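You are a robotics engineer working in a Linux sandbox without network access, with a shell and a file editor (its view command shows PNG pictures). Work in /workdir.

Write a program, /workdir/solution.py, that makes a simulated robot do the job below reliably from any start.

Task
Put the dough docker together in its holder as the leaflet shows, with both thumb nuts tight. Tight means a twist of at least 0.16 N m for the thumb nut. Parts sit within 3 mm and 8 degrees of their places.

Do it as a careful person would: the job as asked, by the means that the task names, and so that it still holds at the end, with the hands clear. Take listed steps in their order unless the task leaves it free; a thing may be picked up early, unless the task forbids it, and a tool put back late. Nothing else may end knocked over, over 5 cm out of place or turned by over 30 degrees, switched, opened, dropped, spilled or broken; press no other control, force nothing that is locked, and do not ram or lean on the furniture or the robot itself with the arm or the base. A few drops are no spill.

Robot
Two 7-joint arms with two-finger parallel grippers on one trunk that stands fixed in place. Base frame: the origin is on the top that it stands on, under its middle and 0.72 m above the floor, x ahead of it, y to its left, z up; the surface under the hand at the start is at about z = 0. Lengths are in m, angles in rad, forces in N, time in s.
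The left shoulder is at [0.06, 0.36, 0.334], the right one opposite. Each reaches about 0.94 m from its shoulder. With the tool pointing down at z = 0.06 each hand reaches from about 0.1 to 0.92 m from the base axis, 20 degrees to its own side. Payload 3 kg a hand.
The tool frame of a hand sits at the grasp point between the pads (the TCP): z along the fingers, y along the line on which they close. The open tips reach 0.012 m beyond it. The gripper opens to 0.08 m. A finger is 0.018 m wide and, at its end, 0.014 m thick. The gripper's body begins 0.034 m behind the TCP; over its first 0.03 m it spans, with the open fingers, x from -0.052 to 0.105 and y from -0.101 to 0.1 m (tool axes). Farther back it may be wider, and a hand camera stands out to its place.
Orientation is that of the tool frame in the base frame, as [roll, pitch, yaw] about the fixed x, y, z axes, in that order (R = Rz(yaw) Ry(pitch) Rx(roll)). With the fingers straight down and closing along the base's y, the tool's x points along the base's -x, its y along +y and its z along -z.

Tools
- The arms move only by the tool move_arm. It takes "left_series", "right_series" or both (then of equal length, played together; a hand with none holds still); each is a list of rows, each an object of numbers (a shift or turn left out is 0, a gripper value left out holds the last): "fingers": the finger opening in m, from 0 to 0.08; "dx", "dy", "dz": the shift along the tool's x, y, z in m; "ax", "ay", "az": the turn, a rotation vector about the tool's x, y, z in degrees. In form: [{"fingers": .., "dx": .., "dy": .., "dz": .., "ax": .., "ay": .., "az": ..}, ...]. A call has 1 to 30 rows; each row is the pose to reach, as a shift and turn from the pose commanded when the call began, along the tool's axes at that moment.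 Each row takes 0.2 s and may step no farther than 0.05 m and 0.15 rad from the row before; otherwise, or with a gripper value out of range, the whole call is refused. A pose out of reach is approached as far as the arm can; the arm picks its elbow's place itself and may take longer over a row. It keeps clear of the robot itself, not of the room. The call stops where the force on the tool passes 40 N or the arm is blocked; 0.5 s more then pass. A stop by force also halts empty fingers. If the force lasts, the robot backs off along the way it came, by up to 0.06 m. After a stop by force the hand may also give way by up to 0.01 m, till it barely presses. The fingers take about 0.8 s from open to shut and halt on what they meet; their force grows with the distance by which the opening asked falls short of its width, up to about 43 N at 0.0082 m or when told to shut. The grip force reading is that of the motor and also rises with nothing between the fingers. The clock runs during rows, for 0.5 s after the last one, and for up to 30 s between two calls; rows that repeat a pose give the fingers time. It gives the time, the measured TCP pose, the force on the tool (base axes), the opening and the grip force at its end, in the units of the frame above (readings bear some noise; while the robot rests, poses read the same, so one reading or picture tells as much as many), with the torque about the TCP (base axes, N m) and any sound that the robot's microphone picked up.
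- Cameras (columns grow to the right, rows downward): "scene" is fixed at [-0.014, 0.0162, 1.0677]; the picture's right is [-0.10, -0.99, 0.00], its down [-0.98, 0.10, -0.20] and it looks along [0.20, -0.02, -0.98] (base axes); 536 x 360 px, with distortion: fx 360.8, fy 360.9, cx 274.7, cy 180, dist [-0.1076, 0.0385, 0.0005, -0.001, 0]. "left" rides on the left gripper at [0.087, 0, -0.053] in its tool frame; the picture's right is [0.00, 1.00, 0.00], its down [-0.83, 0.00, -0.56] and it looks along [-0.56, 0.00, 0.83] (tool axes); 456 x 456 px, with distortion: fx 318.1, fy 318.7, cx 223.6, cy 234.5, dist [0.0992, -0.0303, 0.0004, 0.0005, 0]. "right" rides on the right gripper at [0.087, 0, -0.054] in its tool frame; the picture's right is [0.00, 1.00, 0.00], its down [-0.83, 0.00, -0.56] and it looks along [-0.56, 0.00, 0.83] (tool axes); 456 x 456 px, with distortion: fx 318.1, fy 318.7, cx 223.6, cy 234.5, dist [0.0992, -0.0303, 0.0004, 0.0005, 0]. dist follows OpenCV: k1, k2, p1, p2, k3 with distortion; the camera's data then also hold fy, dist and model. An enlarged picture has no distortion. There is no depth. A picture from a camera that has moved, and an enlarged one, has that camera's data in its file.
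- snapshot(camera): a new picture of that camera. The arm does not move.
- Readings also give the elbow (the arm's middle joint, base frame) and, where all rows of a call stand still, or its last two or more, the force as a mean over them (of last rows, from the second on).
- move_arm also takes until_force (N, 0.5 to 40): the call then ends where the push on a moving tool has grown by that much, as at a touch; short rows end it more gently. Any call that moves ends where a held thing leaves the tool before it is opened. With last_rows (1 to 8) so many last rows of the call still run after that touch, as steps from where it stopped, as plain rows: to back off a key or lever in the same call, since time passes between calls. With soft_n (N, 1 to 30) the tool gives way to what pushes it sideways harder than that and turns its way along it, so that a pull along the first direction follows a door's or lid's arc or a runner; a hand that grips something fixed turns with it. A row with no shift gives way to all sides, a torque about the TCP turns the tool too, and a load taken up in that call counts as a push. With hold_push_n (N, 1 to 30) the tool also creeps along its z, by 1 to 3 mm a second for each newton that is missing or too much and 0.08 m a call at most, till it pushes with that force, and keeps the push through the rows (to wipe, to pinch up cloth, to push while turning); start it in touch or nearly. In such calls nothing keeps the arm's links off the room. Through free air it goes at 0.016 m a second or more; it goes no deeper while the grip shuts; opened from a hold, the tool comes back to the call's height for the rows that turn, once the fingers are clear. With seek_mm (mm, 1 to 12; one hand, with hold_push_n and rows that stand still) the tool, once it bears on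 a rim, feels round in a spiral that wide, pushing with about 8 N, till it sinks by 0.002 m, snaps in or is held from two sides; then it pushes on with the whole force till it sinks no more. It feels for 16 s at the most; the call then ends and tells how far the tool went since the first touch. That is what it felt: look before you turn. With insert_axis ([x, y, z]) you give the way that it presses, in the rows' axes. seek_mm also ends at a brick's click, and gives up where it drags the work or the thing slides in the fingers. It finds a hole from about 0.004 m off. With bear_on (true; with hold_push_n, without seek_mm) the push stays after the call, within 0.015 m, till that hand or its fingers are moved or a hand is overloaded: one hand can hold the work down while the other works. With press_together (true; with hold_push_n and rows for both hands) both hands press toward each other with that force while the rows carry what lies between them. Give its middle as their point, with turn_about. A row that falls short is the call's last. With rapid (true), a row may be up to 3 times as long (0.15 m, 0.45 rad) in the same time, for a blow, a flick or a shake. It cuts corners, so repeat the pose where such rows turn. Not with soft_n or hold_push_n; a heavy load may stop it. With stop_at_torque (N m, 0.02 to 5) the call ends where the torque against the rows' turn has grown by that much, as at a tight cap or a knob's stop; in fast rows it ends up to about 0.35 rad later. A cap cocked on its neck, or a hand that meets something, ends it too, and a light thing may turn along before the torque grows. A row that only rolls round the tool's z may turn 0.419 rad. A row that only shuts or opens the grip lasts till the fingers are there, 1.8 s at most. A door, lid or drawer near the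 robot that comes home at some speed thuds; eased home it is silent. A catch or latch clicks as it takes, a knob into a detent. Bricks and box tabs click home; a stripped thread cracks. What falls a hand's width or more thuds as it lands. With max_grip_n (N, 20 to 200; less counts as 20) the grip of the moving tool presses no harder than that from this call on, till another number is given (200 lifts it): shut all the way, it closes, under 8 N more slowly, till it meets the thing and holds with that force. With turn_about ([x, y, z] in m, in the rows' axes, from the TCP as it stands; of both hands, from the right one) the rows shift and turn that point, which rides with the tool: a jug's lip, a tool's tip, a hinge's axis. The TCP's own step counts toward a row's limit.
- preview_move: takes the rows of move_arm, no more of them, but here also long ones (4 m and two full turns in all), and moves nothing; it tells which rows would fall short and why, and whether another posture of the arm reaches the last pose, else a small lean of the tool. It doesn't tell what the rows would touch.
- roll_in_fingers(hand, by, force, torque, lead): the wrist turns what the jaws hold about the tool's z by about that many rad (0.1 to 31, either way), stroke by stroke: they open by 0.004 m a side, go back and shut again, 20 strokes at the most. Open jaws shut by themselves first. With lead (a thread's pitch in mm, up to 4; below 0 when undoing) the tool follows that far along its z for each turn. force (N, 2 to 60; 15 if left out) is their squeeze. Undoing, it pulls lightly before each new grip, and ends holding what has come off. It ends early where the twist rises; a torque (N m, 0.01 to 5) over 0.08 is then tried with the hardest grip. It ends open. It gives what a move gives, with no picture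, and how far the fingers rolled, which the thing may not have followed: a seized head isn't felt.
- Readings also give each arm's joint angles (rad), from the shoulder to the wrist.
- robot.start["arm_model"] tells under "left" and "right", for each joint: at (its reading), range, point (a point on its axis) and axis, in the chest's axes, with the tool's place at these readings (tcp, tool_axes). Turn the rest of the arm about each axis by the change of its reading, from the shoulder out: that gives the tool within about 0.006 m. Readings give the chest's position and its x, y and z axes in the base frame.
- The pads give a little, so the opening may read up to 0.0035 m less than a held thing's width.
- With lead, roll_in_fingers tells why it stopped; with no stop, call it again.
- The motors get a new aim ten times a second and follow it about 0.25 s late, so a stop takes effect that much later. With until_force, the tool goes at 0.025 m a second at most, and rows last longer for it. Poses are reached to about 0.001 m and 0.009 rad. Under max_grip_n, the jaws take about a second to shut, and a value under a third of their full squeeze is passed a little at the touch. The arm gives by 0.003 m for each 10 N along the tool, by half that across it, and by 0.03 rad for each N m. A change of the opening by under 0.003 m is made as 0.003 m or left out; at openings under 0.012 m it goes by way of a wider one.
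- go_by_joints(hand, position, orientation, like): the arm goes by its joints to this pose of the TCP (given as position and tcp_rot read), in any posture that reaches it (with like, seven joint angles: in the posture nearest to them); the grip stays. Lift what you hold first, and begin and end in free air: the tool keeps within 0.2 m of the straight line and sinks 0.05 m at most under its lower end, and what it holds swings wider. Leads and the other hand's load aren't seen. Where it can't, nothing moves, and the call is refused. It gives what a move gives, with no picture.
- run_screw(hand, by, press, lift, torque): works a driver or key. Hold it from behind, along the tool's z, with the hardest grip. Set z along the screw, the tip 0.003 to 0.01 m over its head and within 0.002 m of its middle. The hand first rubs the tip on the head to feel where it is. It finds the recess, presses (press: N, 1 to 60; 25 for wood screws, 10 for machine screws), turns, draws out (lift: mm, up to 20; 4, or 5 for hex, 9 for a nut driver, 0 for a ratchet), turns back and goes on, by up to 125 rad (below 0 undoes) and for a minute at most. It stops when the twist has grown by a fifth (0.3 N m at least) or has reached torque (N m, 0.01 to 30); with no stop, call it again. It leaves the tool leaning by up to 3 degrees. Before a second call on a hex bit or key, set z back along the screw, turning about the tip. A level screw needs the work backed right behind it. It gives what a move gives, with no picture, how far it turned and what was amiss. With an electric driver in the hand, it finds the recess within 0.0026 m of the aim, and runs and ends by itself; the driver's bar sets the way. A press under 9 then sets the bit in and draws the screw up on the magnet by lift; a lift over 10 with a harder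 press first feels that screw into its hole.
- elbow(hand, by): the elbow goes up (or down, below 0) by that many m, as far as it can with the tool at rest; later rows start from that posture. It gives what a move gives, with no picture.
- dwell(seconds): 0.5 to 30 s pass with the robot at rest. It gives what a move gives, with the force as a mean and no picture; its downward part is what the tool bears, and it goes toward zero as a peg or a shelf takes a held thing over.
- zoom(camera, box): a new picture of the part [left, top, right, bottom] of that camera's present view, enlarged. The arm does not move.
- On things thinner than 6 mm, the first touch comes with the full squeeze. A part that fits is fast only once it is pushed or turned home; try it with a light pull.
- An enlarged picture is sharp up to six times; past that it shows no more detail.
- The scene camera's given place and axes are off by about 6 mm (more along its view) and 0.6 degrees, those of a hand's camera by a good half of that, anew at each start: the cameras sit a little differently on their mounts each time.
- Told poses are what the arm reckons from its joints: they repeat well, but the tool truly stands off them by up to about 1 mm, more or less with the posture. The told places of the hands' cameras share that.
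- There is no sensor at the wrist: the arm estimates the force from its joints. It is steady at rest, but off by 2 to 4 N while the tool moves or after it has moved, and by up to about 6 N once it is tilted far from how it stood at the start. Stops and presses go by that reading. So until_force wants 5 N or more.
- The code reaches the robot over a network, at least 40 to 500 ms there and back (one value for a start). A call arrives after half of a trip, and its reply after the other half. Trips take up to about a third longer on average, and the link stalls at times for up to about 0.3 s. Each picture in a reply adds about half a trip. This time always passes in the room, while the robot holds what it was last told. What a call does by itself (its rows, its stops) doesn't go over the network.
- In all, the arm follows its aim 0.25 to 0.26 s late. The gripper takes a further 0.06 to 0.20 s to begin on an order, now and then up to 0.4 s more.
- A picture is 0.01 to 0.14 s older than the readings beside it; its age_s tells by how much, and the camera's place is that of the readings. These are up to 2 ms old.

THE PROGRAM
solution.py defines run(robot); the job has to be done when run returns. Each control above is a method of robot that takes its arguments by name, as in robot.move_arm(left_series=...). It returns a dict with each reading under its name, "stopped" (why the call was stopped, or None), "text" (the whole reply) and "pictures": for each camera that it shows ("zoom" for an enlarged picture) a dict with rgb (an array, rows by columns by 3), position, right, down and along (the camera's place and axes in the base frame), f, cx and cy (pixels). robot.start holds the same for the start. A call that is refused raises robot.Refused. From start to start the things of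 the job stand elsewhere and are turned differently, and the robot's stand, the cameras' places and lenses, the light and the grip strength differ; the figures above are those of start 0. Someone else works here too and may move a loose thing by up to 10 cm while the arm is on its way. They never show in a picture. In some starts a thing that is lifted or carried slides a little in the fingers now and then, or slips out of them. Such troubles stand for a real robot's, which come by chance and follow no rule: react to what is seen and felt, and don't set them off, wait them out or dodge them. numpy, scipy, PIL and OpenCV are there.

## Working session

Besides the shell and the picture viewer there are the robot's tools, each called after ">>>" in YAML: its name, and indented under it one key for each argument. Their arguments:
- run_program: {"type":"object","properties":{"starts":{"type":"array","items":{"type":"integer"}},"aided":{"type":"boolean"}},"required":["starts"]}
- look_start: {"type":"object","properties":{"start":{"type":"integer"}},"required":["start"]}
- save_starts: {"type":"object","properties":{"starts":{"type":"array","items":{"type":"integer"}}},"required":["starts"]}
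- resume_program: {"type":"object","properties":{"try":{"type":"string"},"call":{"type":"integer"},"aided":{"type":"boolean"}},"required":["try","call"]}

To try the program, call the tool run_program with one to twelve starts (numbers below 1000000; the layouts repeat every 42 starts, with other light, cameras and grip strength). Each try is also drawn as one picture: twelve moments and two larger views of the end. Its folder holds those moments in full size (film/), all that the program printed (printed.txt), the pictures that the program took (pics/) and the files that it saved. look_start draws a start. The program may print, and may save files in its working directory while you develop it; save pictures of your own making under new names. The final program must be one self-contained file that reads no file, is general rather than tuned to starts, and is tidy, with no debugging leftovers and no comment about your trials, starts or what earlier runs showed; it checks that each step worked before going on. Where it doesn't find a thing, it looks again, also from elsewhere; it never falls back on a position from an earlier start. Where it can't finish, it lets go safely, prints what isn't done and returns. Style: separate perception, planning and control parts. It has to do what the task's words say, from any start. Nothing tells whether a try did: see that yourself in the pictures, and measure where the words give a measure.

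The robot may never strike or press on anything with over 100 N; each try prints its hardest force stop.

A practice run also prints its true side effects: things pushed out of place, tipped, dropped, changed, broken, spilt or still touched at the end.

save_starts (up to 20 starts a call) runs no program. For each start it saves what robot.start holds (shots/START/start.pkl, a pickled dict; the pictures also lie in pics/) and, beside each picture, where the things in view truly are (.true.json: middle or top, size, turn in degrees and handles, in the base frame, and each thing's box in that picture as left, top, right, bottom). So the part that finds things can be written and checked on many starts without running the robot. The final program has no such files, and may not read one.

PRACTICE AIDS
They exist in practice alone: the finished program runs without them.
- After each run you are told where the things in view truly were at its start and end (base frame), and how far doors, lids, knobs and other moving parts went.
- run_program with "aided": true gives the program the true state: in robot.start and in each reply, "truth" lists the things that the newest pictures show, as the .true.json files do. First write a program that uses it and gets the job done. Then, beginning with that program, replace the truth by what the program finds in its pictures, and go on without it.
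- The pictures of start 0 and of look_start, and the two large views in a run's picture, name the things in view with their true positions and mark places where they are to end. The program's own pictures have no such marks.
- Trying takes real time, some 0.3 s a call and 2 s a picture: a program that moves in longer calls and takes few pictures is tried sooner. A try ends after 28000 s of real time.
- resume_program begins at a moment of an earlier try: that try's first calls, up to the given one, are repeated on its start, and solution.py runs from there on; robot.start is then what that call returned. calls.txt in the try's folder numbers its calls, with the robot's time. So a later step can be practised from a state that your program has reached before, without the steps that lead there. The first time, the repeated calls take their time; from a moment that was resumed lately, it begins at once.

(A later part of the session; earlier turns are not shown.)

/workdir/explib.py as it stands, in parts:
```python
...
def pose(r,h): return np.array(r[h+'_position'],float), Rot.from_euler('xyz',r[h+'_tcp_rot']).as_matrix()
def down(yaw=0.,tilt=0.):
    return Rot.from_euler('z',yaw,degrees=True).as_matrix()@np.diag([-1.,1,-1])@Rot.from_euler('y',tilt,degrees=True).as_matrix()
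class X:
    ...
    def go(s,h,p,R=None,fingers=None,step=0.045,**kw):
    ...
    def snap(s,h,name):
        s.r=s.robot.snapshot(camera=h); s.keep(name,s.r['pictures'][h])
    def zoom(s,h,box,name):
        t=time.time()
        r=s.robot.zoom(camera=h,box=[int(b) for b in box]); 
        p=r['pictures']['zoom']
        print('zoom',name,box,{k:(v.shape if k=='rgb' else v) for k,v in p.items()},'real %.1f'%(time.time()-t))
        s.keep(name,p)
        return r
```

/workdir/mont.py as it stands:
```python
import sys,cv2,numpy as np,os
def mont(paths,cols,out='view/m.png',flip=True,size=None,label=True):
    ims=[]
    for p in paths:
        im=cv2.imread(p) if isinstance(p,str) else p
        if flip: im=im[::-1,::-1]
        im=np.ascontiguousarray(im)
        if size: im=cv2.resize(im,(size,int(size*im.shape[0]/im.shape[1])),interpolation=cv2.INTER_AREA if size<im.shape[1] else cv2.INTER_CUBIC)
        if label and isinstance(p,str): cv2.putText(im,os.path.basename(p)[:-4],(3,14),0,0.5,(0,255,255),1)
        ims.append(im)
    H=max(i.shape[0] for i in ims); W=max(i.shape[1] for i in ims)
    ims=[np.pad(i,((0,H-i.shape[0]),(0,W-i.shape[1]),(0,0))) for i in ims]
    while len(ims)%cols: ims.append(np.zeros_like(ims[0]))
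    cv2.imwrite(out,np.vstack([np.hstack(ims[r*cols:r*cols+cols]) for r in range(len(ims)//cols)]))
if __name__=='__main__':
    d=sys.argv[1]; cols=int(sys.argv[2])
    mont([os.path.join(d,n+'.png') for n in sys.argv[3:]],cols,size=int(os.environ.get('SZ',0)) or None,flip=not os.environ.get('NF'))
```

View /workdir/view/m2.png

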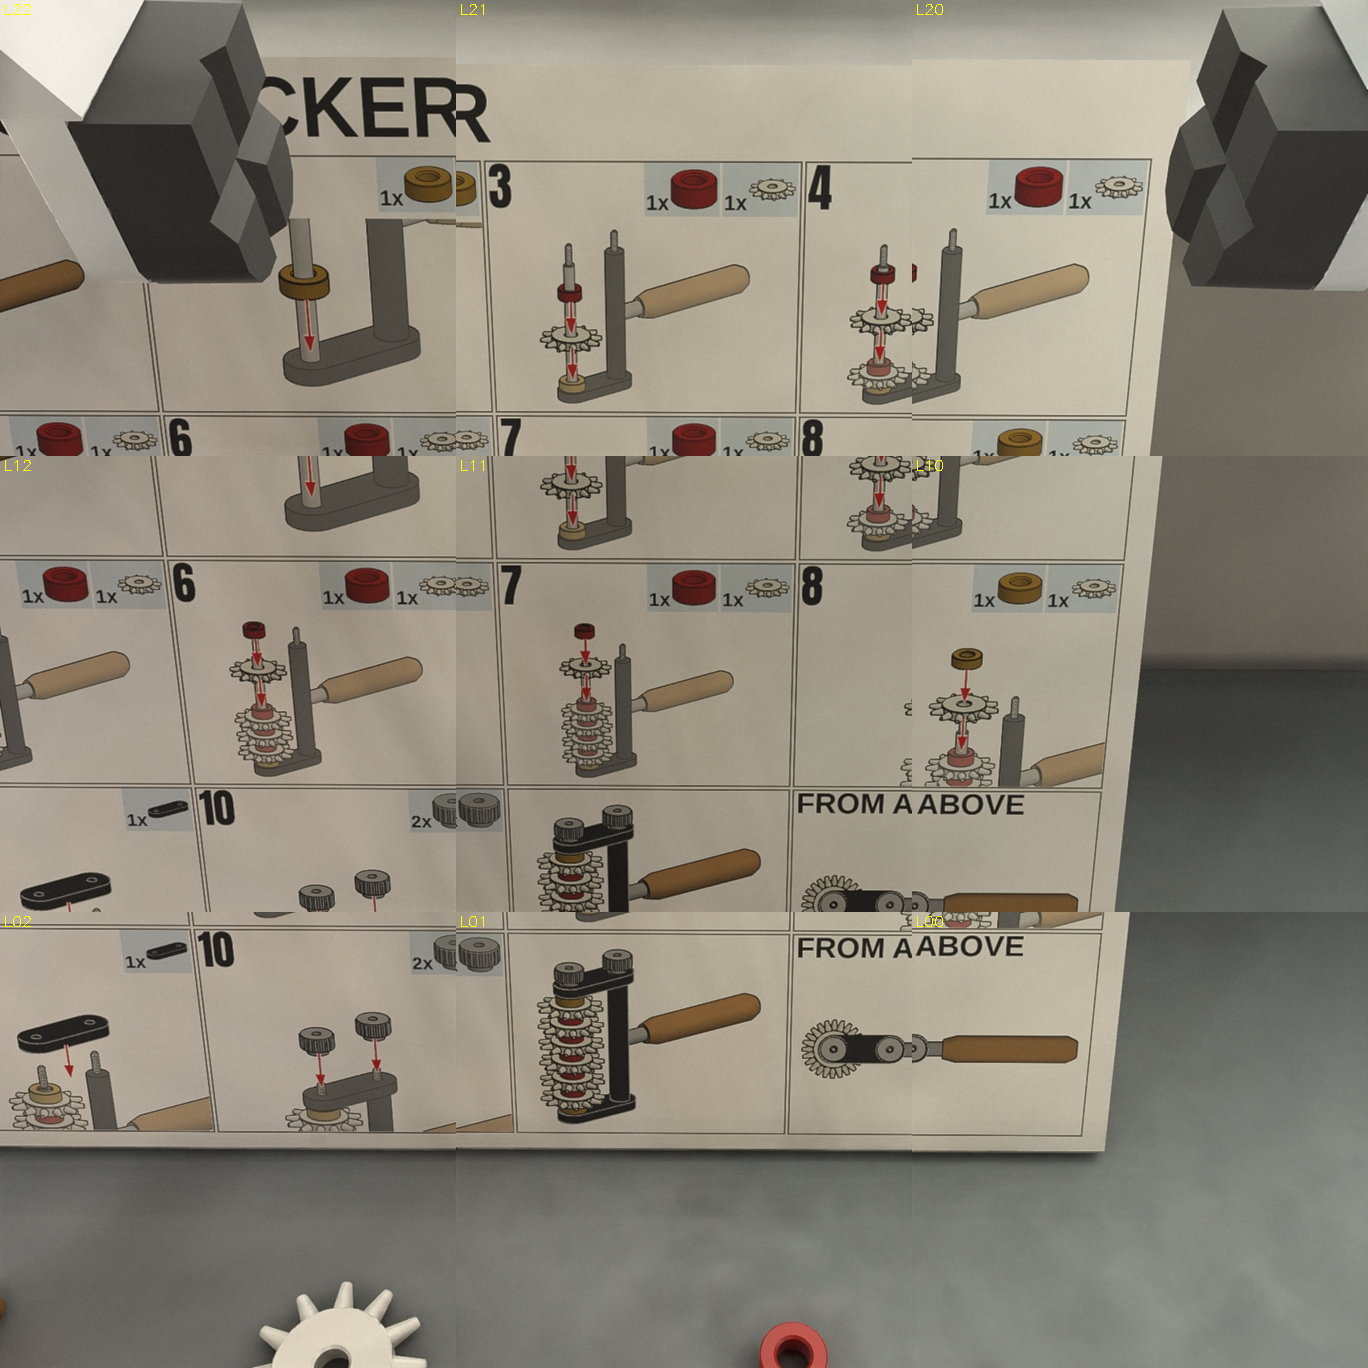

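View /workdir/view/m.png

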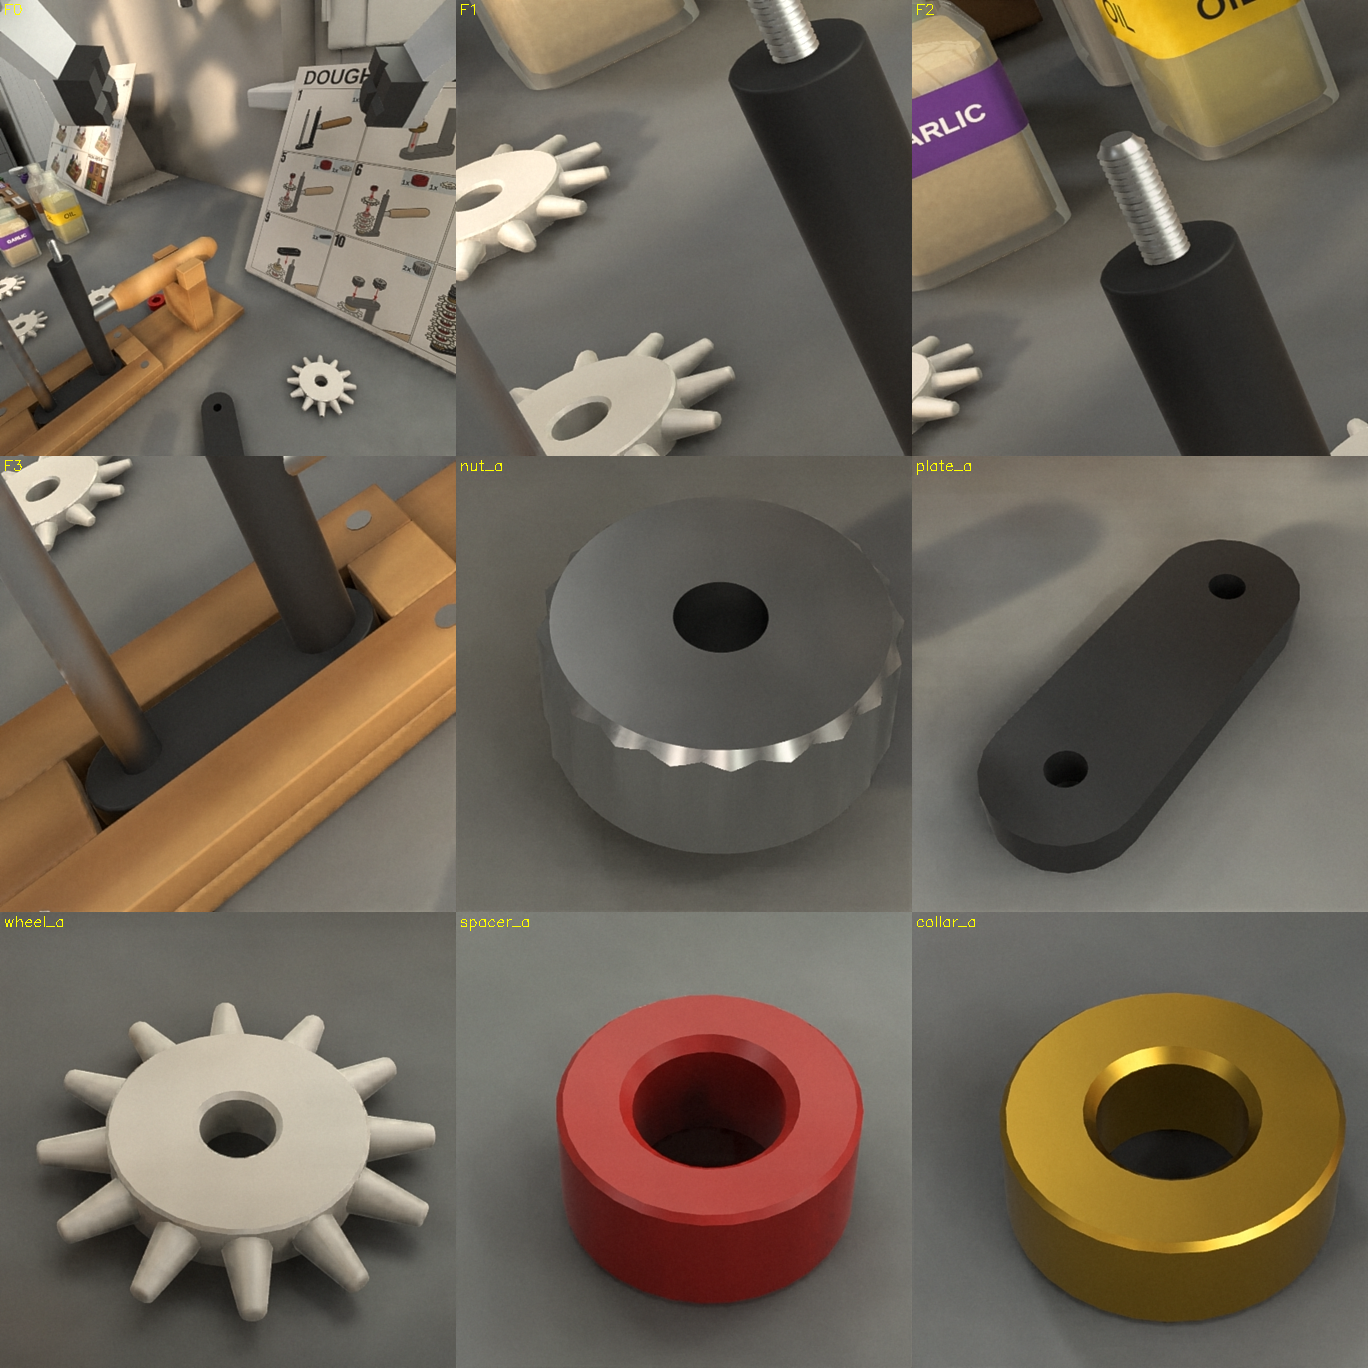

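```bash
cd /workdir && python3 -c "
import pickle,numpy as np
for i in range(0,46,3):
    d=pickle.load(open(f'shots/{i}/start.pkl','rb'))
    m=d['arm_model']
    from scipy.spatial.transform import Rotation as Rot
    out=[]
    for h in('left','right'):
        R=Rot.from_euler('xyz',d[h+'_tcp_rot']).as_matrix(); p=d['pictures'][h]
        out+= [np.round(R.T@(p['position']-d[h+'_position']),4),np.round(R.T@p['along'],3),p['f'],p['fy'],p['cx'],p['cy'],p['dist'][:2]]
    print(i,m['left']['point'][0],m['right']['point'][0],d['chest position'],*out[:7],out[9])
"
cat >> explib.py <<'E'
def proj(pic,P):
    d=np.array(P)-pic['position']
    z=d@pic['along']
    return np.array([pic['cx']+pic['f']*(d@pic['right'])/z,pic['cy']+pic['f']*(d@pic['down'])/z])
def campic(x,h):
    p,R=pose(x.r,h)
    return dict(position=p+R@[0.087,0,-0.054],right=R@[0,1,0],down=R@[-0.828,0,-0.561],along=R@[-0.561,0,0.828],f=318.1,cx=223.6,cy=234.5)
def zat(x,h,P,half,name):
    u=proj(campic(x,h),P)
    u=np.clip(u,half,456-half)
    x.zoom(h,[u[0]-half,u[1]-half,u[0]+half,u[1]+half],name)
def rodr(a,t):
    K=np.array([[0,-a[2],a[1]],[a[2],0,-a[0]],[-a[1],a[0],0]])
    return np.eye(3)+np.sin(t)*K+(1-np.cos(t))*K@K
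class Kin:
    def __init__(s,start,h):
        m=start['arm_model'][h]; c=np.array(start['chest position'])
        s.at=np.array(m['at']); s.lim=np.array(m['range']); s.pt=np.array(m['point'])+c
        s.ax=np.array(m['axis']); s.ax/=np.linalg.norm(s.ax,axis=1)[:,None]
        s.tcp=np.array(m['tcp'])+c; s.R=np.array(m['tool_axes']).T
    def fk(s,q):
        R=np.eye(3); t=np.zeros(3); A=[];P=[]
        for i in range(7):
            A.append(R@s.ax[i]); P.append(R@s.pt[i]+t)
            Q=rodr(s.ax[i],q[i]-s.at[i]); t=t+R@(s.pt[i]-Q@s.pt[i]); R=R@Q
        return R@s.tcp+t,R@s.R,np.array(A),np.array(P)
    def ik(s,p,R,q0,it=150):
        q=np.array(q0,float); mid=s.lim.mean(1); half=(s.lim[:,1]-s.lim[:,0])/2
        for k in range(it):
            pp,RR,A,P=s.fk(q)
            e=np.r_[p-pp,0.3*Rot.from_matrix(R@RR.T).as_rotvec()]
            J=np.vstack([np.cross(A,pp-P).T,0.3*A.T])
            Ji=J.T@np.linalg.inv(J@J.T+1e-4*np.eye(6))
            g=-(0.3*(np.maximum(0,q-s.lim[:,1]+0.4)-np.maximum(0,s.lim[:,0]+0.4-q))+0.02*(q-q0))*(k<it-20)
            dq=Ji@e+(np.eye(7)-Ji@J)@g
            dq*=min(1,0.3/np.abs(dq).max())
            q=np.clip(q+dq,s.lim[:,0],s.lim[:,1])
        return q,np.linalg.norm(e),np.minimum(q-s.lim[:,0],s.lim[:,1]-q).min()
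def jgo(x,h,p,R,like=None):
    kw={} if like is None else dict(like=[float(v) for v in like])
    t=time.time()
    try: x.r=x.robot.go_by_joints(hand=h,position=[float(v) for v in p],orientation=[float(v) for v in Rot.from_matrix(R).as_euler('xyz')],**kw)
    except x.robot.Refused as e:
        print('REFUSED',e); return False
    q,Q=pose(x.r,h)
    print('jgo',h,np.round(p,4),'err',np.round((q-p)*1000,1),np.round(np.degrees(Rot.from_matrix(Q@R.T).as_rotvec()),2),'stop',x.r['stopped'],'t',x.r['time_s'],'q',x.r[h+'_joint angles'],'like',None if like is None else np.round(like,2),'real %.1f'%(time.time()-t))
    return True
E
python3 - <<'E'
import pickle,numpy as np
from explib import *
d=pickle.load(open('/workdir/shots/0/start.pkl','rb'))
for h in('left','right'):
    k=Kin(d,h)
    p,R,A,P=k.fk(np.zeros(7)); print(h,np.round(p,4),np.round(R,3),np.round(A,3),np.round(P,4),sep='\n')
k=Kin(d,'right')
for q,pp in (([-0.637, -0.248, 2.274, 2.909, 1.194, 0.201, -1.108],[ 0.134,-0.0795,0.0497]),([-0.267, -1.412, 1.283, 2.787, 1.248, 1.518, -1.501],[0.2496,-0.0899,0.2065])):
    print(k.fk(q)[0]-pp)
E
```

```text
0 [0.06, 0.36, 0.0] [0.06, -0.36, 0.0] [-0.0001, 0.0, 0.334] [ 0.0866  0.0002 -0.0537] [-0.563 -0.     0.827] 318.1 318.7 223.6 234.5 [ 0.0992 -0.0303] 318.1
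3 [0.06, 0.36, 0.0] [0.06, -0.36, 0.0] [-0.0002, -0.0001, 0.3339] [ 0.0864 -0.0004 -0.0541] [-0.563  0.     0.827] 318.1 318.7 223.6 234.5 [ 0.0992 -0.0303] 318.1
6 [0.06, 0.36, 0.0] [0.06, -0.36, 0.0] [0.0001, -0.0001, 0.334] [ 0.0865 -0.     -0.0539] [-0.561 -0.001  0.828] 318.1 318.7 223.6 234.5 [ 0.0992 -0.0303] 318.1
9 [0.06, 0.36, 0.0] [0.06, -0.36, 0.0] [0.0002, -0.0002, 0.3341] [ 0.0869 -0.0006 -0.0536] [-0.564  0.     0.826] 318.1 318.7 223.6 234.5 [ 0.0992 -0.0303] 318.1
12 [0.06, 0.36, 0.0] [0.06, -0.36, 0.0] [0.0001, 0.0001, 0.334] [ 0.0871 -0.0003 -0.0539] [-0.564  0.001  0.825] 318.1 318.7 223.6 234.5 [ 0.0992 -0.0303] 318.1
15 [0.06, 0.36, 0.0] [0.06, -0.36, 0.0] [-0.0, 0.0001, 0.3343] [ 0.0866 -0.0008 -0.0539] [-0.562  0.001  0.827] 318.1 318.7 223.6 234.5 [ 0.0992 -0.0303] 318.1
18 [0.06, 0.36, 0.0] [0.06, -0.36, 0.0] [0.0, 0.0, 0.3341] [ 0.0865  0.0003 -0.0537] [-0.561 -0.001  0.827] 318.1 318.7 223.6 234.5 [ 0.0992 -0.0303] 318.1
21 [0.06, 0.36, 0.0] [0.06, -0.36, 0.0] [-0.0001, -0.0001, 0.334] [ 0.0861 -0.0004 -0.0539] [-0.562  0.     0.827] 318.1 318.7 223.6 234.5 [ 0.0992 -0.0303] 318.1
24 [0.06, 0.36, 0.0] [0.06, -0.36, 0.0] [0.0001, -0.0001, 0.3341] [ 0.0872  0.0004 -0.0539] [-0.563 -0.001  0.827] 318.1 318.7 223.6 234.5 [ 0.0992 -0.0303] 318.1
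27 [0.06, 0.36, 0.0] [0.06, -0.36, 0.0] [0.0, 0.0, 0.3341] [ 0.0863  0.0001 -0.054 ] [-0.561  0.001  0.828] 318.1 318.7 223.6 234.5 [ 0.0992 -0.0303] 318.1
30 [0.06, 0.36, 0.0] [0.06, -0.36, 0.0] [-0.0, -0.0002, 0.334] [ 0.0863  0.0001 -0.0535] [-0.562  0.001  0.827] 318.1 318.7 223.6 234.5 [ 0.0992 -0.0303] 318.1
33 [0.06, 0.36, 0.0] [0.06, -0.36, 0.0] [-0.0, 0.0001, 0.3341] [ 0.0869  0.0005 -0.054 ] [-0.564  0.001  0.826] 318.1 318.7 223.6 234.5 [ 0.0992 -0.0303] 318.1
36 [0.06, 0.36, 0.0] [0.06, -0.36, 0.0] [-0.0, 0.0001, 0.3339] [ 0.0863  0.0003 -0.0541] [-0.561  0.001  0.828] 318.1 318.7 223.6 234.5 [ 0.0992 -0.0303] 318.1
39 [0.06, 0.36, 0.0] [0.06, -0.36, 0.0] [0.0, -0.0001, 0.3339] [ 0.0869  0.0001 -0.0537] [-0.562 -0.001  0.827] 318.1 318.7 223.6 234.5 [ 0.0992 -0.0303] 318.1
42 [0.06, 0.36, 0.0] [0.06, -0.36, 0.0] [0.0002, 0.0001, 0.334] [ 0.0866  0.0001 -0.0534] [-0.562  0.     0.827] 318.1 318.7 223.6 234.5 [ 0.0992 -0.0303] 318.1
45 [0.06, 0.36, 0.0] [0.06, -0.36, 0.0] [-0.0, 0.0001, 0.334] [ 0.0867 -0.0003 -0.0538] [-0.563 -0.001  0.827] 318.1 318.7 223.6 234.5 [ 0.0992 -0.0303] 318.1
left
[-0.0281  0.36    1.241 ]
[[ 1.  0.  0.]
 [-0.  1.  0.]
 [-0. -0.  1.]]
[[ 0.  0. -1.]
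 [ 0.  1.  0.]
 [-0. -0. -1.]
 [-0.  1. -0.]
 [-0. -0. -1.]
 [ 0.  1. -0.]
 [-0. -0. -1.]]
[[ 0.0599  0.36    0.334 ]
 [ 0.0599  0.36    0.334 ]
 [ 0.0599  0.36    0.6501]
 [ 0.1424  0.36    0.65  ]
 [ 0.0599  0.3601  1.034 ]
 [ 0.0599  0.3601  1.034 ]
 [-0.0281  0.36    1.141 ]]
right
[-0.0281 -0.3599  1.2411]
[[ 1. -0. -0.]
 [ 0.  1.  0.]
 [ 0. -0.  1.]]
[[ 0.  0.  1.]
 [-0.  1.  0.]
 [ 0.  0.  1.]
 [-0.  1. -0.]
 [ 0.  0.  1.]
 [-0.  1. -0.]
 [-0.  0.  1.]]
[[ 0.0599 -0.36    0.334 ]
 [ 0.0599 -0.36    0.334 ]
 [ 0.0599 -0.3599  0.6501]
 [ 0.1424 -0.3599  0.6501]
 [ 0.0599 -0.36    1.0341]
 [ 0.0599 -0.36    1.0341]
 [-0.0281 -0.36    1.1411]]
[-6.95842227e-05  2.95527148e-04 -2.18582632e-05]
[-0.00010794  0.00029135  0.000423  ]
```

```bash
cd /workdir && cat >> explib.py <<'E'
CAM=np.array([0.0866,0,-0.0538]); CAX=np.array([-0.5625,0,0.8268])
def viewpose(target,dist,yaw,tilt):
    R=down(yaw,tilt)
    return np.array(target)-R@(CAM+CAX*dist),R
def best(x,h,p,R):
    k=Kin(x.robot.start,h); out=[]
    sg=1
    for q0 in ([0.2,0,0.1,2.1,0,1.0,0.3],[-0.3,-0.7,1.0,2.5,0.8,1.0,-0.5],[1.2,0.3,-0.5,2.4,0,0.6,0],[0.8,0,0,2.4,0,0.7,-2]):
        q,e,m=k.ik(p,R,np.array(q0,float))
        out.append((e>1e-3,-min(m,0.3),np.abs(q[2]),tuple(q)))
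    o=min(out)
    return np.array(o[3]),not o[0],-o[1]
def bgo(x,h,p,R):
    q,ok,m=best(x,h,p,R)
    if not ok: print('no ik',p); return False
    return jgo(x,h,p,R,q)
E
cat explib.py > solution.py; cat >> solution.py <<'E'
def run(robot):
    x=X(robot)
    A=np.array([0.228,0.02,0.155]); B=np.array([0.278,0.02,0.155])
    bgo(x,'left',[0.45,0.35,0.35],down(0,0))
    for i,(yaw,tilt,dist) in enumerate([(90,0,0.18),(90,-25,0.17),(45,0,0.17),(135,0,0.17),(0,20,0.18),(180,10,0.17),(90,34,0.2)]):
        p,R=viewpose((A+B)/2,dist,yaw,tilt)
        print('view',i,p)
        if p[2]<0.185: p[2]=0.185
        if not bgo(x,'right',p,R): continue
        x.zoom('right',[0,0,456,456],'V%d'%i)
        zat(x,'right',A,38,'A%d'%i)
        zat(x,'right',B,38,'B%d'%i)
    for k in range(3):
        r=robot.snapshot(camera='right'); print(r.keys()); print({k:v for k,v in r['pictures']['right'].items() if k!='rgb'})
        r=robot.dwell(seconds=0.5); print(r['right_position'],r['right_tcp_rot'],r['right_joint angles'])
    x.r=r
    bgo(x,'right',[0.40,-0.15,0.42],down(90,-56))
    for i,yaw in enumerate((0,-90,90)):
        bgo(x,'left',[0.40,0.22,0.30],down(yaw,0))
        x.zoom('right',[0,0,456,456],'H%d'%i)
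        zat(x,'right',[0.40,0.22,0.36],100,'G%d'%i)
    x.go('left',[0.40,0.22,0.30],fingers=0.02)
    zat(x,'right',[0.40,0.22,0.30],38,'G3')
    x.zoom('left',[150,300,300,450],'G4')
    x.go('left',[0.40,0.22,0.30],fingers=0.0)
    x.zoom('left',[150,300,300,450],'G5')
    x.snap('scene','S')
E
```

```text
(no output)
```

>>> run_program:
  starts: [0]
  aided: true

```text
start 0: the program ran to its end; ended at 54 s after 51 calls; force stops 0; side effects: none; picture: runs/007_start0/film.png
truly, at the start (base frame, m): brass collar middle [0.154, 0.058, 0.005], turned 38.0 degrees; pin wheel middle [0.239, 0.174, 0.005], turned 106.0 degrees; red spacer middle [0.131, 0.14, 0.005], turned -85.0 degrees; pin wheel middle [0.136, 0.244, 0.005], turned 179.0 degrees; red spacer middle [0.372, 0.076, 0.005], turned 97.0 degrees; pin wheel middle [0.326, 0.142, 0.005], turned -2.0 degrees; red spacer middle [0.409, -0.275, 0.005], turned 20.0 degrees; pin wheel middle [0.407, -0.135, 0.005], turned 64.0 degrees; red spacer middle [0.094, 0.059, 0.005], turned 17.0 degrees; pin wheel middle [0.463, 0.122, 0.005], turned -86.0 degrees; red spacer middle [0.227, -0.338, 0.005], turned -142.0 degrees; pin wheel middle [0.243, 0.29, 0.005], turned 68.0 degrees; brass collar middle [0.134, -0.079, 0.005], turned 123.0 degrees; side plate middle [0.315, -0.106, 0.005], turned 147.0 degrees; thumb nut middle [0.193, -0.187, 0.008], turned -100.0 degrees; thumb nut middle [0.251, -0.089, 0.008], turned -168.0 degrees
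truly, at the end (base frame, m): brass collar middle [0.154, 0.058, 0.005], turned 38.0 degrees; pin wheel middle [0.239, 0.174, 0.005], turned 106.0 degrees; red spacer middle [0.131, 0.14, 0.005], turned -85.0 degrees; pin wheel middle [0.136, 0.244, 0.005], turned 179.0 degrees; red spacer middle [0.372, 0.076, 0.005], turned 97.0 degrees; pin wheel middle [0.326, 0.142, 0.005], turned -2.0 degrees; red spacer middle [0.409, -0.275, 0.005], turned 20.0 degrees; pin wheel middle [0.407, -0.135, 0.005], turned 64.0 degrees; red spacer middle [0.094, 0.059, 0.005], turned 17.0 degrees; pin wheel middle [0.463, 0.122, 0.005], turned -86.0 degrees; red spacer middle [0.227, -0.338, 0.005], turned -142.0 degrees; pin wheel middle [0.243, 0.29, 0.005], turned 68.0 degrees; brass collar middle [0.134, -0.079, 0.005], turned 123.0 degrees; side plate middle [0.315, -0.106, 0.005], turned 147.0 degrees; thumb nut middle [0.193, -0.187, 0.008], turned -100.0 degrees; thumb nut middle [0.251, -0.089, 0.008], turned -168.0 degrees
3)] {'position': array([ 0.3998, -0.2422,  0.3785]), 'right': array([-1.e+00,  7.e-04,  7.e-04]), 'down': array([ 7.e-04, -4.e-03,  1.e+00]), 'along': array([7.e-04, 1.e+00, 4.e-03]), 'f': 732.1, 'cx': 229.3, 'cy': 258.2, 'age_s': 0.083, 'rgb': (456, 456, 3)} real 0.9
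jgo left [0.4  0.22 0.3 ] err [0.1 0.1 0. ] [-0.   -0.02 -0.01] stop None t 49.8 q [-0.124, -0.592, 0.497, 2.665, 0.314, 1.033, 1.705] like [-0.12 -0.59  0.49  2.67  0.31  1.03  1.71] real 3.9
zoom H2 [0, 0, 456, 456] {'position': array([ 0.3998, -0.2422,  0.3785]), 'right': array([-1.e+00,  7.e-04,  8.e-04]), 'down': array([ 8.e-04, -4.e-03,  1.e+00]), 'along': array([7.e-04, 1.e+00, 4.e-03]), 'f': 330.9, 'cx': 224.0, 'cy': 234.2, 'age_s': 0.08, 'rgb': (456, 456, 3)} real 1.5
zoom G2 [np.float64(123.95269996039104), np.float64(121.232226359245), np.float64(323.95269996039104), np.float64(321.23222635924503)] {'position': array([ 0.3998, -0.2422,  0.3785]), 'right': array([-1.e+00,  7.e-04,  7.e-04]), 'down': array([ 7.e-04, -4.e-03,  1.e+00]), 'along': array([7.e-04, 1.e+00, 4.e-03]), 'f': 732.1, 'cx': 229.3, 'cy': 258.2, 'age_s': 0.094, 'rgb': (456, 456, 3)} real 1.0
go left [0.4  0.22 0.3 ] err [0.1 0.  0. ] [ 0.   -0.   -0.11] stop None t 51.8 F [1.1, 0.4, -0.8] w 0.0194 q [-0.122, -0.592, 0.497, 2.665, 0.314, 1.031, 1.703] real 1.3 []
zoom G3 [np.float64(185.93924970996284), np.float64(142.02680958585694), np.float64(261.93924970996284), np.float64(218.02680958585694)] {'position': array([ 0.3998, -0.2422,  0.3785]), 'right': array([-1.e+00,  7.e-04,  7.e-04]), 'down': array([ 7.e-04, -4.e-03,  1.e+00]), 'along': array([7.e-04, 1.e+00, 4.e-03]), 'f': 1912.1, 'cx': 231.5, 'cy': 552.8, 'age_s': 0.09, 'rgb': (456, 456, 3)} real 0.9
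zoom G4 [150, 300, 300, 450] {'position': array([0.4   , 0.1335, 0.3537]), 'right': array([-1.0e+00,  7.0e-04,  1.4e-03]), 'down': array([0.0013, 0.8279, 0.5608]), 'along': array([-7.000e-04,  5.608e-01, -8.279e-01]), 'f': 976.0, 'cx': 223.9, 'cy': -189.4, 'age_s': 0.081, 'rgb': (456, 456, 3)} real 0.9
go left [0.4  0.22 0.3 ] err [ 0.1  0.  -0.1] [0. 0. 0.] stop None t 53.5 F [1.0, 0.4, -0.8] w 0.0 q [-0.122, -0.592, 0.497, 2.665, 0.314, 1.031, 1.703] real 1.1 []
zoom G5 [150, 300, 300, 450] {'position': array([0.4   , 0.1335, 0.3536]), 'right': array([-1.0e+00,  7.0e-04,  1.4e-03]), 'down': array([0.0013, 0.8279, 0.5609]), 'along': array([-7.000e-04,  5.609e-01, -8.279e-01]), 'f': 976.0, 'cx': 223.9, 'cy': -189.4, 'age_s': 0.077, 'rgb': (456, 456, 3)} real 0.9
```

```bash
cd /workdir && grep -v '^zoom' runs/007_start0/printed.txt | cut -c1-260 | tail -n +2| head -40; python3 mont.py runs/007_start0 4 A0 A1 A2 A3 B0 B1 B2 B3 A4 A5 A6 V1 B4 B5 B6 V6; cp view/m.png view/m2.png;  python3 mont.py runs/007_start0 3 G0 G1 G2 G3 G4 G5
```

```text
view 0 [0.253    0.00535  0.250024]
jgo right [0.253  0.0054 0.25  ] err [-0.2 -0.2 -0.4] [-0.11  0.02 -0.01] stop None t 4.3 q [0.761, -0.304, 0.328, 2.613, 0.131, 0.822, -0.585] like [ 0.77 -0.3   0.32  2.61  0.13  0.82 -0.58] real 2.7
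view 1 [ 0.253      -0.0248441   0.22981351]
jgo right [ 0.253  -0.0248  0.2298] err [-0.2 -0.2 -0.5] [-0.13  0.08 -0.26] stop None t 7.9 q [0.12, -0.712, 0.977, 2.84, 1.318, 0.798, -1.503] like [ 0.08 -0.75  1.01  2.84  1.35  0.84 -1.52] real 3.3
view 2 [0.24661836 0.01361836 0.241756  ]
jgo right [0.2466 0.0136 0.2418] err [ 0.3 -0.2  0.3] [0.06 0.06 0.01] stop None t 12.3 q [1.283, -0.264, -0.18, 2.611, -0.063, 0.792, 0.368] like [ 1.33 -0.26 -0.23  2.61 -0.08  0.79  0.38] real 3.7
view 3 [0.25938164 0.01361836 0.241756  ]
jgo right [0.2594 0.0136 0.2418] err [-0.1  0.4 -0.5] [-0.1  -0.06  0.08] stop None t 16.5 q [0.874, -0.244, 0.209, 2.592, 0.07, 0.791, -1.33] like [ 0.88 -0.25  0.21  2.59  0.07  0.79 -1.33] real 3.2
view 4 [0.27173363 0.02       0.24930395]
jgo right [0.2717 0.02   0.2493] err [-0.3  0.  -0.1] [-0.03  0.11  0.22] stop None t 21.2 q [0.707, -0.117, 0.25, 2.403, 0.354, 1.087, 0.745] like [ 0.78 -0.11  0.17  2.4   0.34  1.08  0.76] real 4.1
view 5 [0.24682287 0.02       0.24200516]
jgo right [0.2468 0.02   0.242 ] err [ 0.2 -0.1 -0. ] [-0.09 -0.03  0.16] stop None t 26.6 q [0.969, -0.274, 0.188, 2.644, -0.168, 0.703, -1.868] like [ 0.94 -0.28  0.22  2.64 -0.16  0.7  -1.87] real 4.1
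view 6 [0.253      0.06091149 0.26197053]
jgo right [0.253  0.0609 0.262 ] err [-0.2 -0.  -0.1] [ 0.14 -0.08  0.15] stop None t 30.6 q [1.101, 0.166, 0.129, 2.012, -0.208, 1.532, -0.269] like [ 1.14  0.17  0.09  2.01 -0.2   1.53 -0.27] real 2.4
dict_keys(['stopped', 'text', 'taken', 'truth', 'pictures'])
{'position': array([0.2532, 0.0196, 0.3557]), 'right': array([-1.0e+00, -3.6e-03,  9.0e-04]), 'down': array([-0.0036,  1.    ,  0.0025]), 'along': array([-9.0e-04,  2.5e-03, -1.0e+00]), 'f': 318.1, 'cx': 223.6, 'cy': 234.5, 'fy': 318.7, 'dist': array([ 0.0992,
[0.253, 0.0609, 0.262] [-3.142, -0.593, -1.567] [1.1, 0.166, 0.129, 2.012, -0.208, 1.532, -0.271]
dict_keys(['stopped', 'text', 'taken', 'truth', 'pictures'])
{'position': array([0.2532, 0.0196, 0.3557]), 'right': array([-1.0e+00, -3.5e-03,  9.0e-04]), 'down': array([-0.0036,  1.    ,  0.0025]), 'along': array([-9.0e-04,  2.5e-03, -1.0e+00]), 'f': 318.1, 'cx': 223.6, 'cy': 234.5, 'fy': 318.7, 'dist': array([ 0.0992,
[0.253, 0.0609, 0.262] [-3.142, -0.593, -1.567] [1.1, 0.166, 0.129, 2.012, -0.208, 1.532, -0.271]
dict_keys(['stopped', 'text', 'taken', 'truth', 'pictures'])
{'position': array([0.2532, 0.0196, 0.3557]), 'right': array([-1.0e+00, -3.5e-03,  9.0e-04]), 'down': array([-0.0036,  1.    ,  0.0025]), 'along': array([-9.0e-04,  2.5e-03, -1.0e+00]), 'f': 318.1, 'cx': 223.6, 'cy': 234.5, 'fy': 318.7, 'dist': array([ 0.0992,
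[0.253, 0.0609, 0.262] [-3.142, -0.593, -1.567] [1.1, 0.166, 0.129, 2.012, -0.208, 1.532, -0.271]
jgo right [ 0.4  -0.15  0.42] err [-0.1 -0.2 -0.3] [ 0.21 -0.05 -0.2 ] stop None t 39.2 q [-0.202, -0.681, 0.311, 2.621, 1.215, 1.388, -1.915] like [-0.19 -0.68  0.3   2.62  1.21  1.38 -1.91] real 3.5
jgo left [0.4  0.22 0.3 ] err [-0.2 -0.5  0. ] [ 0.32 -0.   -0.09] stop None t 40.7 q [0.262, -0.527, 0.129, 2.674, 0.07, 0.993, 0.333] like [ 0.27 -0.53  0.12  2.67  0.07  0.99  0.33] real 1.8
jgo left [0.4  0.22 0.3 ] err [0. 0. 0.] [-0.    0.09  0.13] stop None t 44.3 q [0.41, -0.522, -0.019, 2.674, -0.01, 0.991, -1.169] like [ 0.4  -0.52 -0.01  2.68 -0.01  0.99 -1.17] real 2.4
jgo left [0.4  0.22 0.3 ] err [0.1 0.1 0. ] [-0.   -0.02 -0.01] stop None t 49.8 q [-0.124, -0.592, 0.497, 2.665, 0.314, 1.033, 1.705] like [-0.12 -0.59  0.49  2.67  0.31  1.03  1.71] real 3.9
go left [0.4  0.22 0.3 ] err [0.1 0.  0. ] [ 0.   -0.   -0.11] stop None t 51.8 F [1.1, 0.4, -0.8] w 0.0194 q [-0.122, -0.592, 0.497, 2.665, 0.314, 1.031, 1.703] real 1.3 []
go left [0.4  0.22 0.3 ] err [ 0.1  0.  -0.1] [0. 0. 0.] stop None t 53.5 F [1.0, 0.4, -0.8] w 0.0 q [-0.122, -0.592, 0.497, 2.665, 0.314, 1.031, 1.703] real 1.1 []
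```

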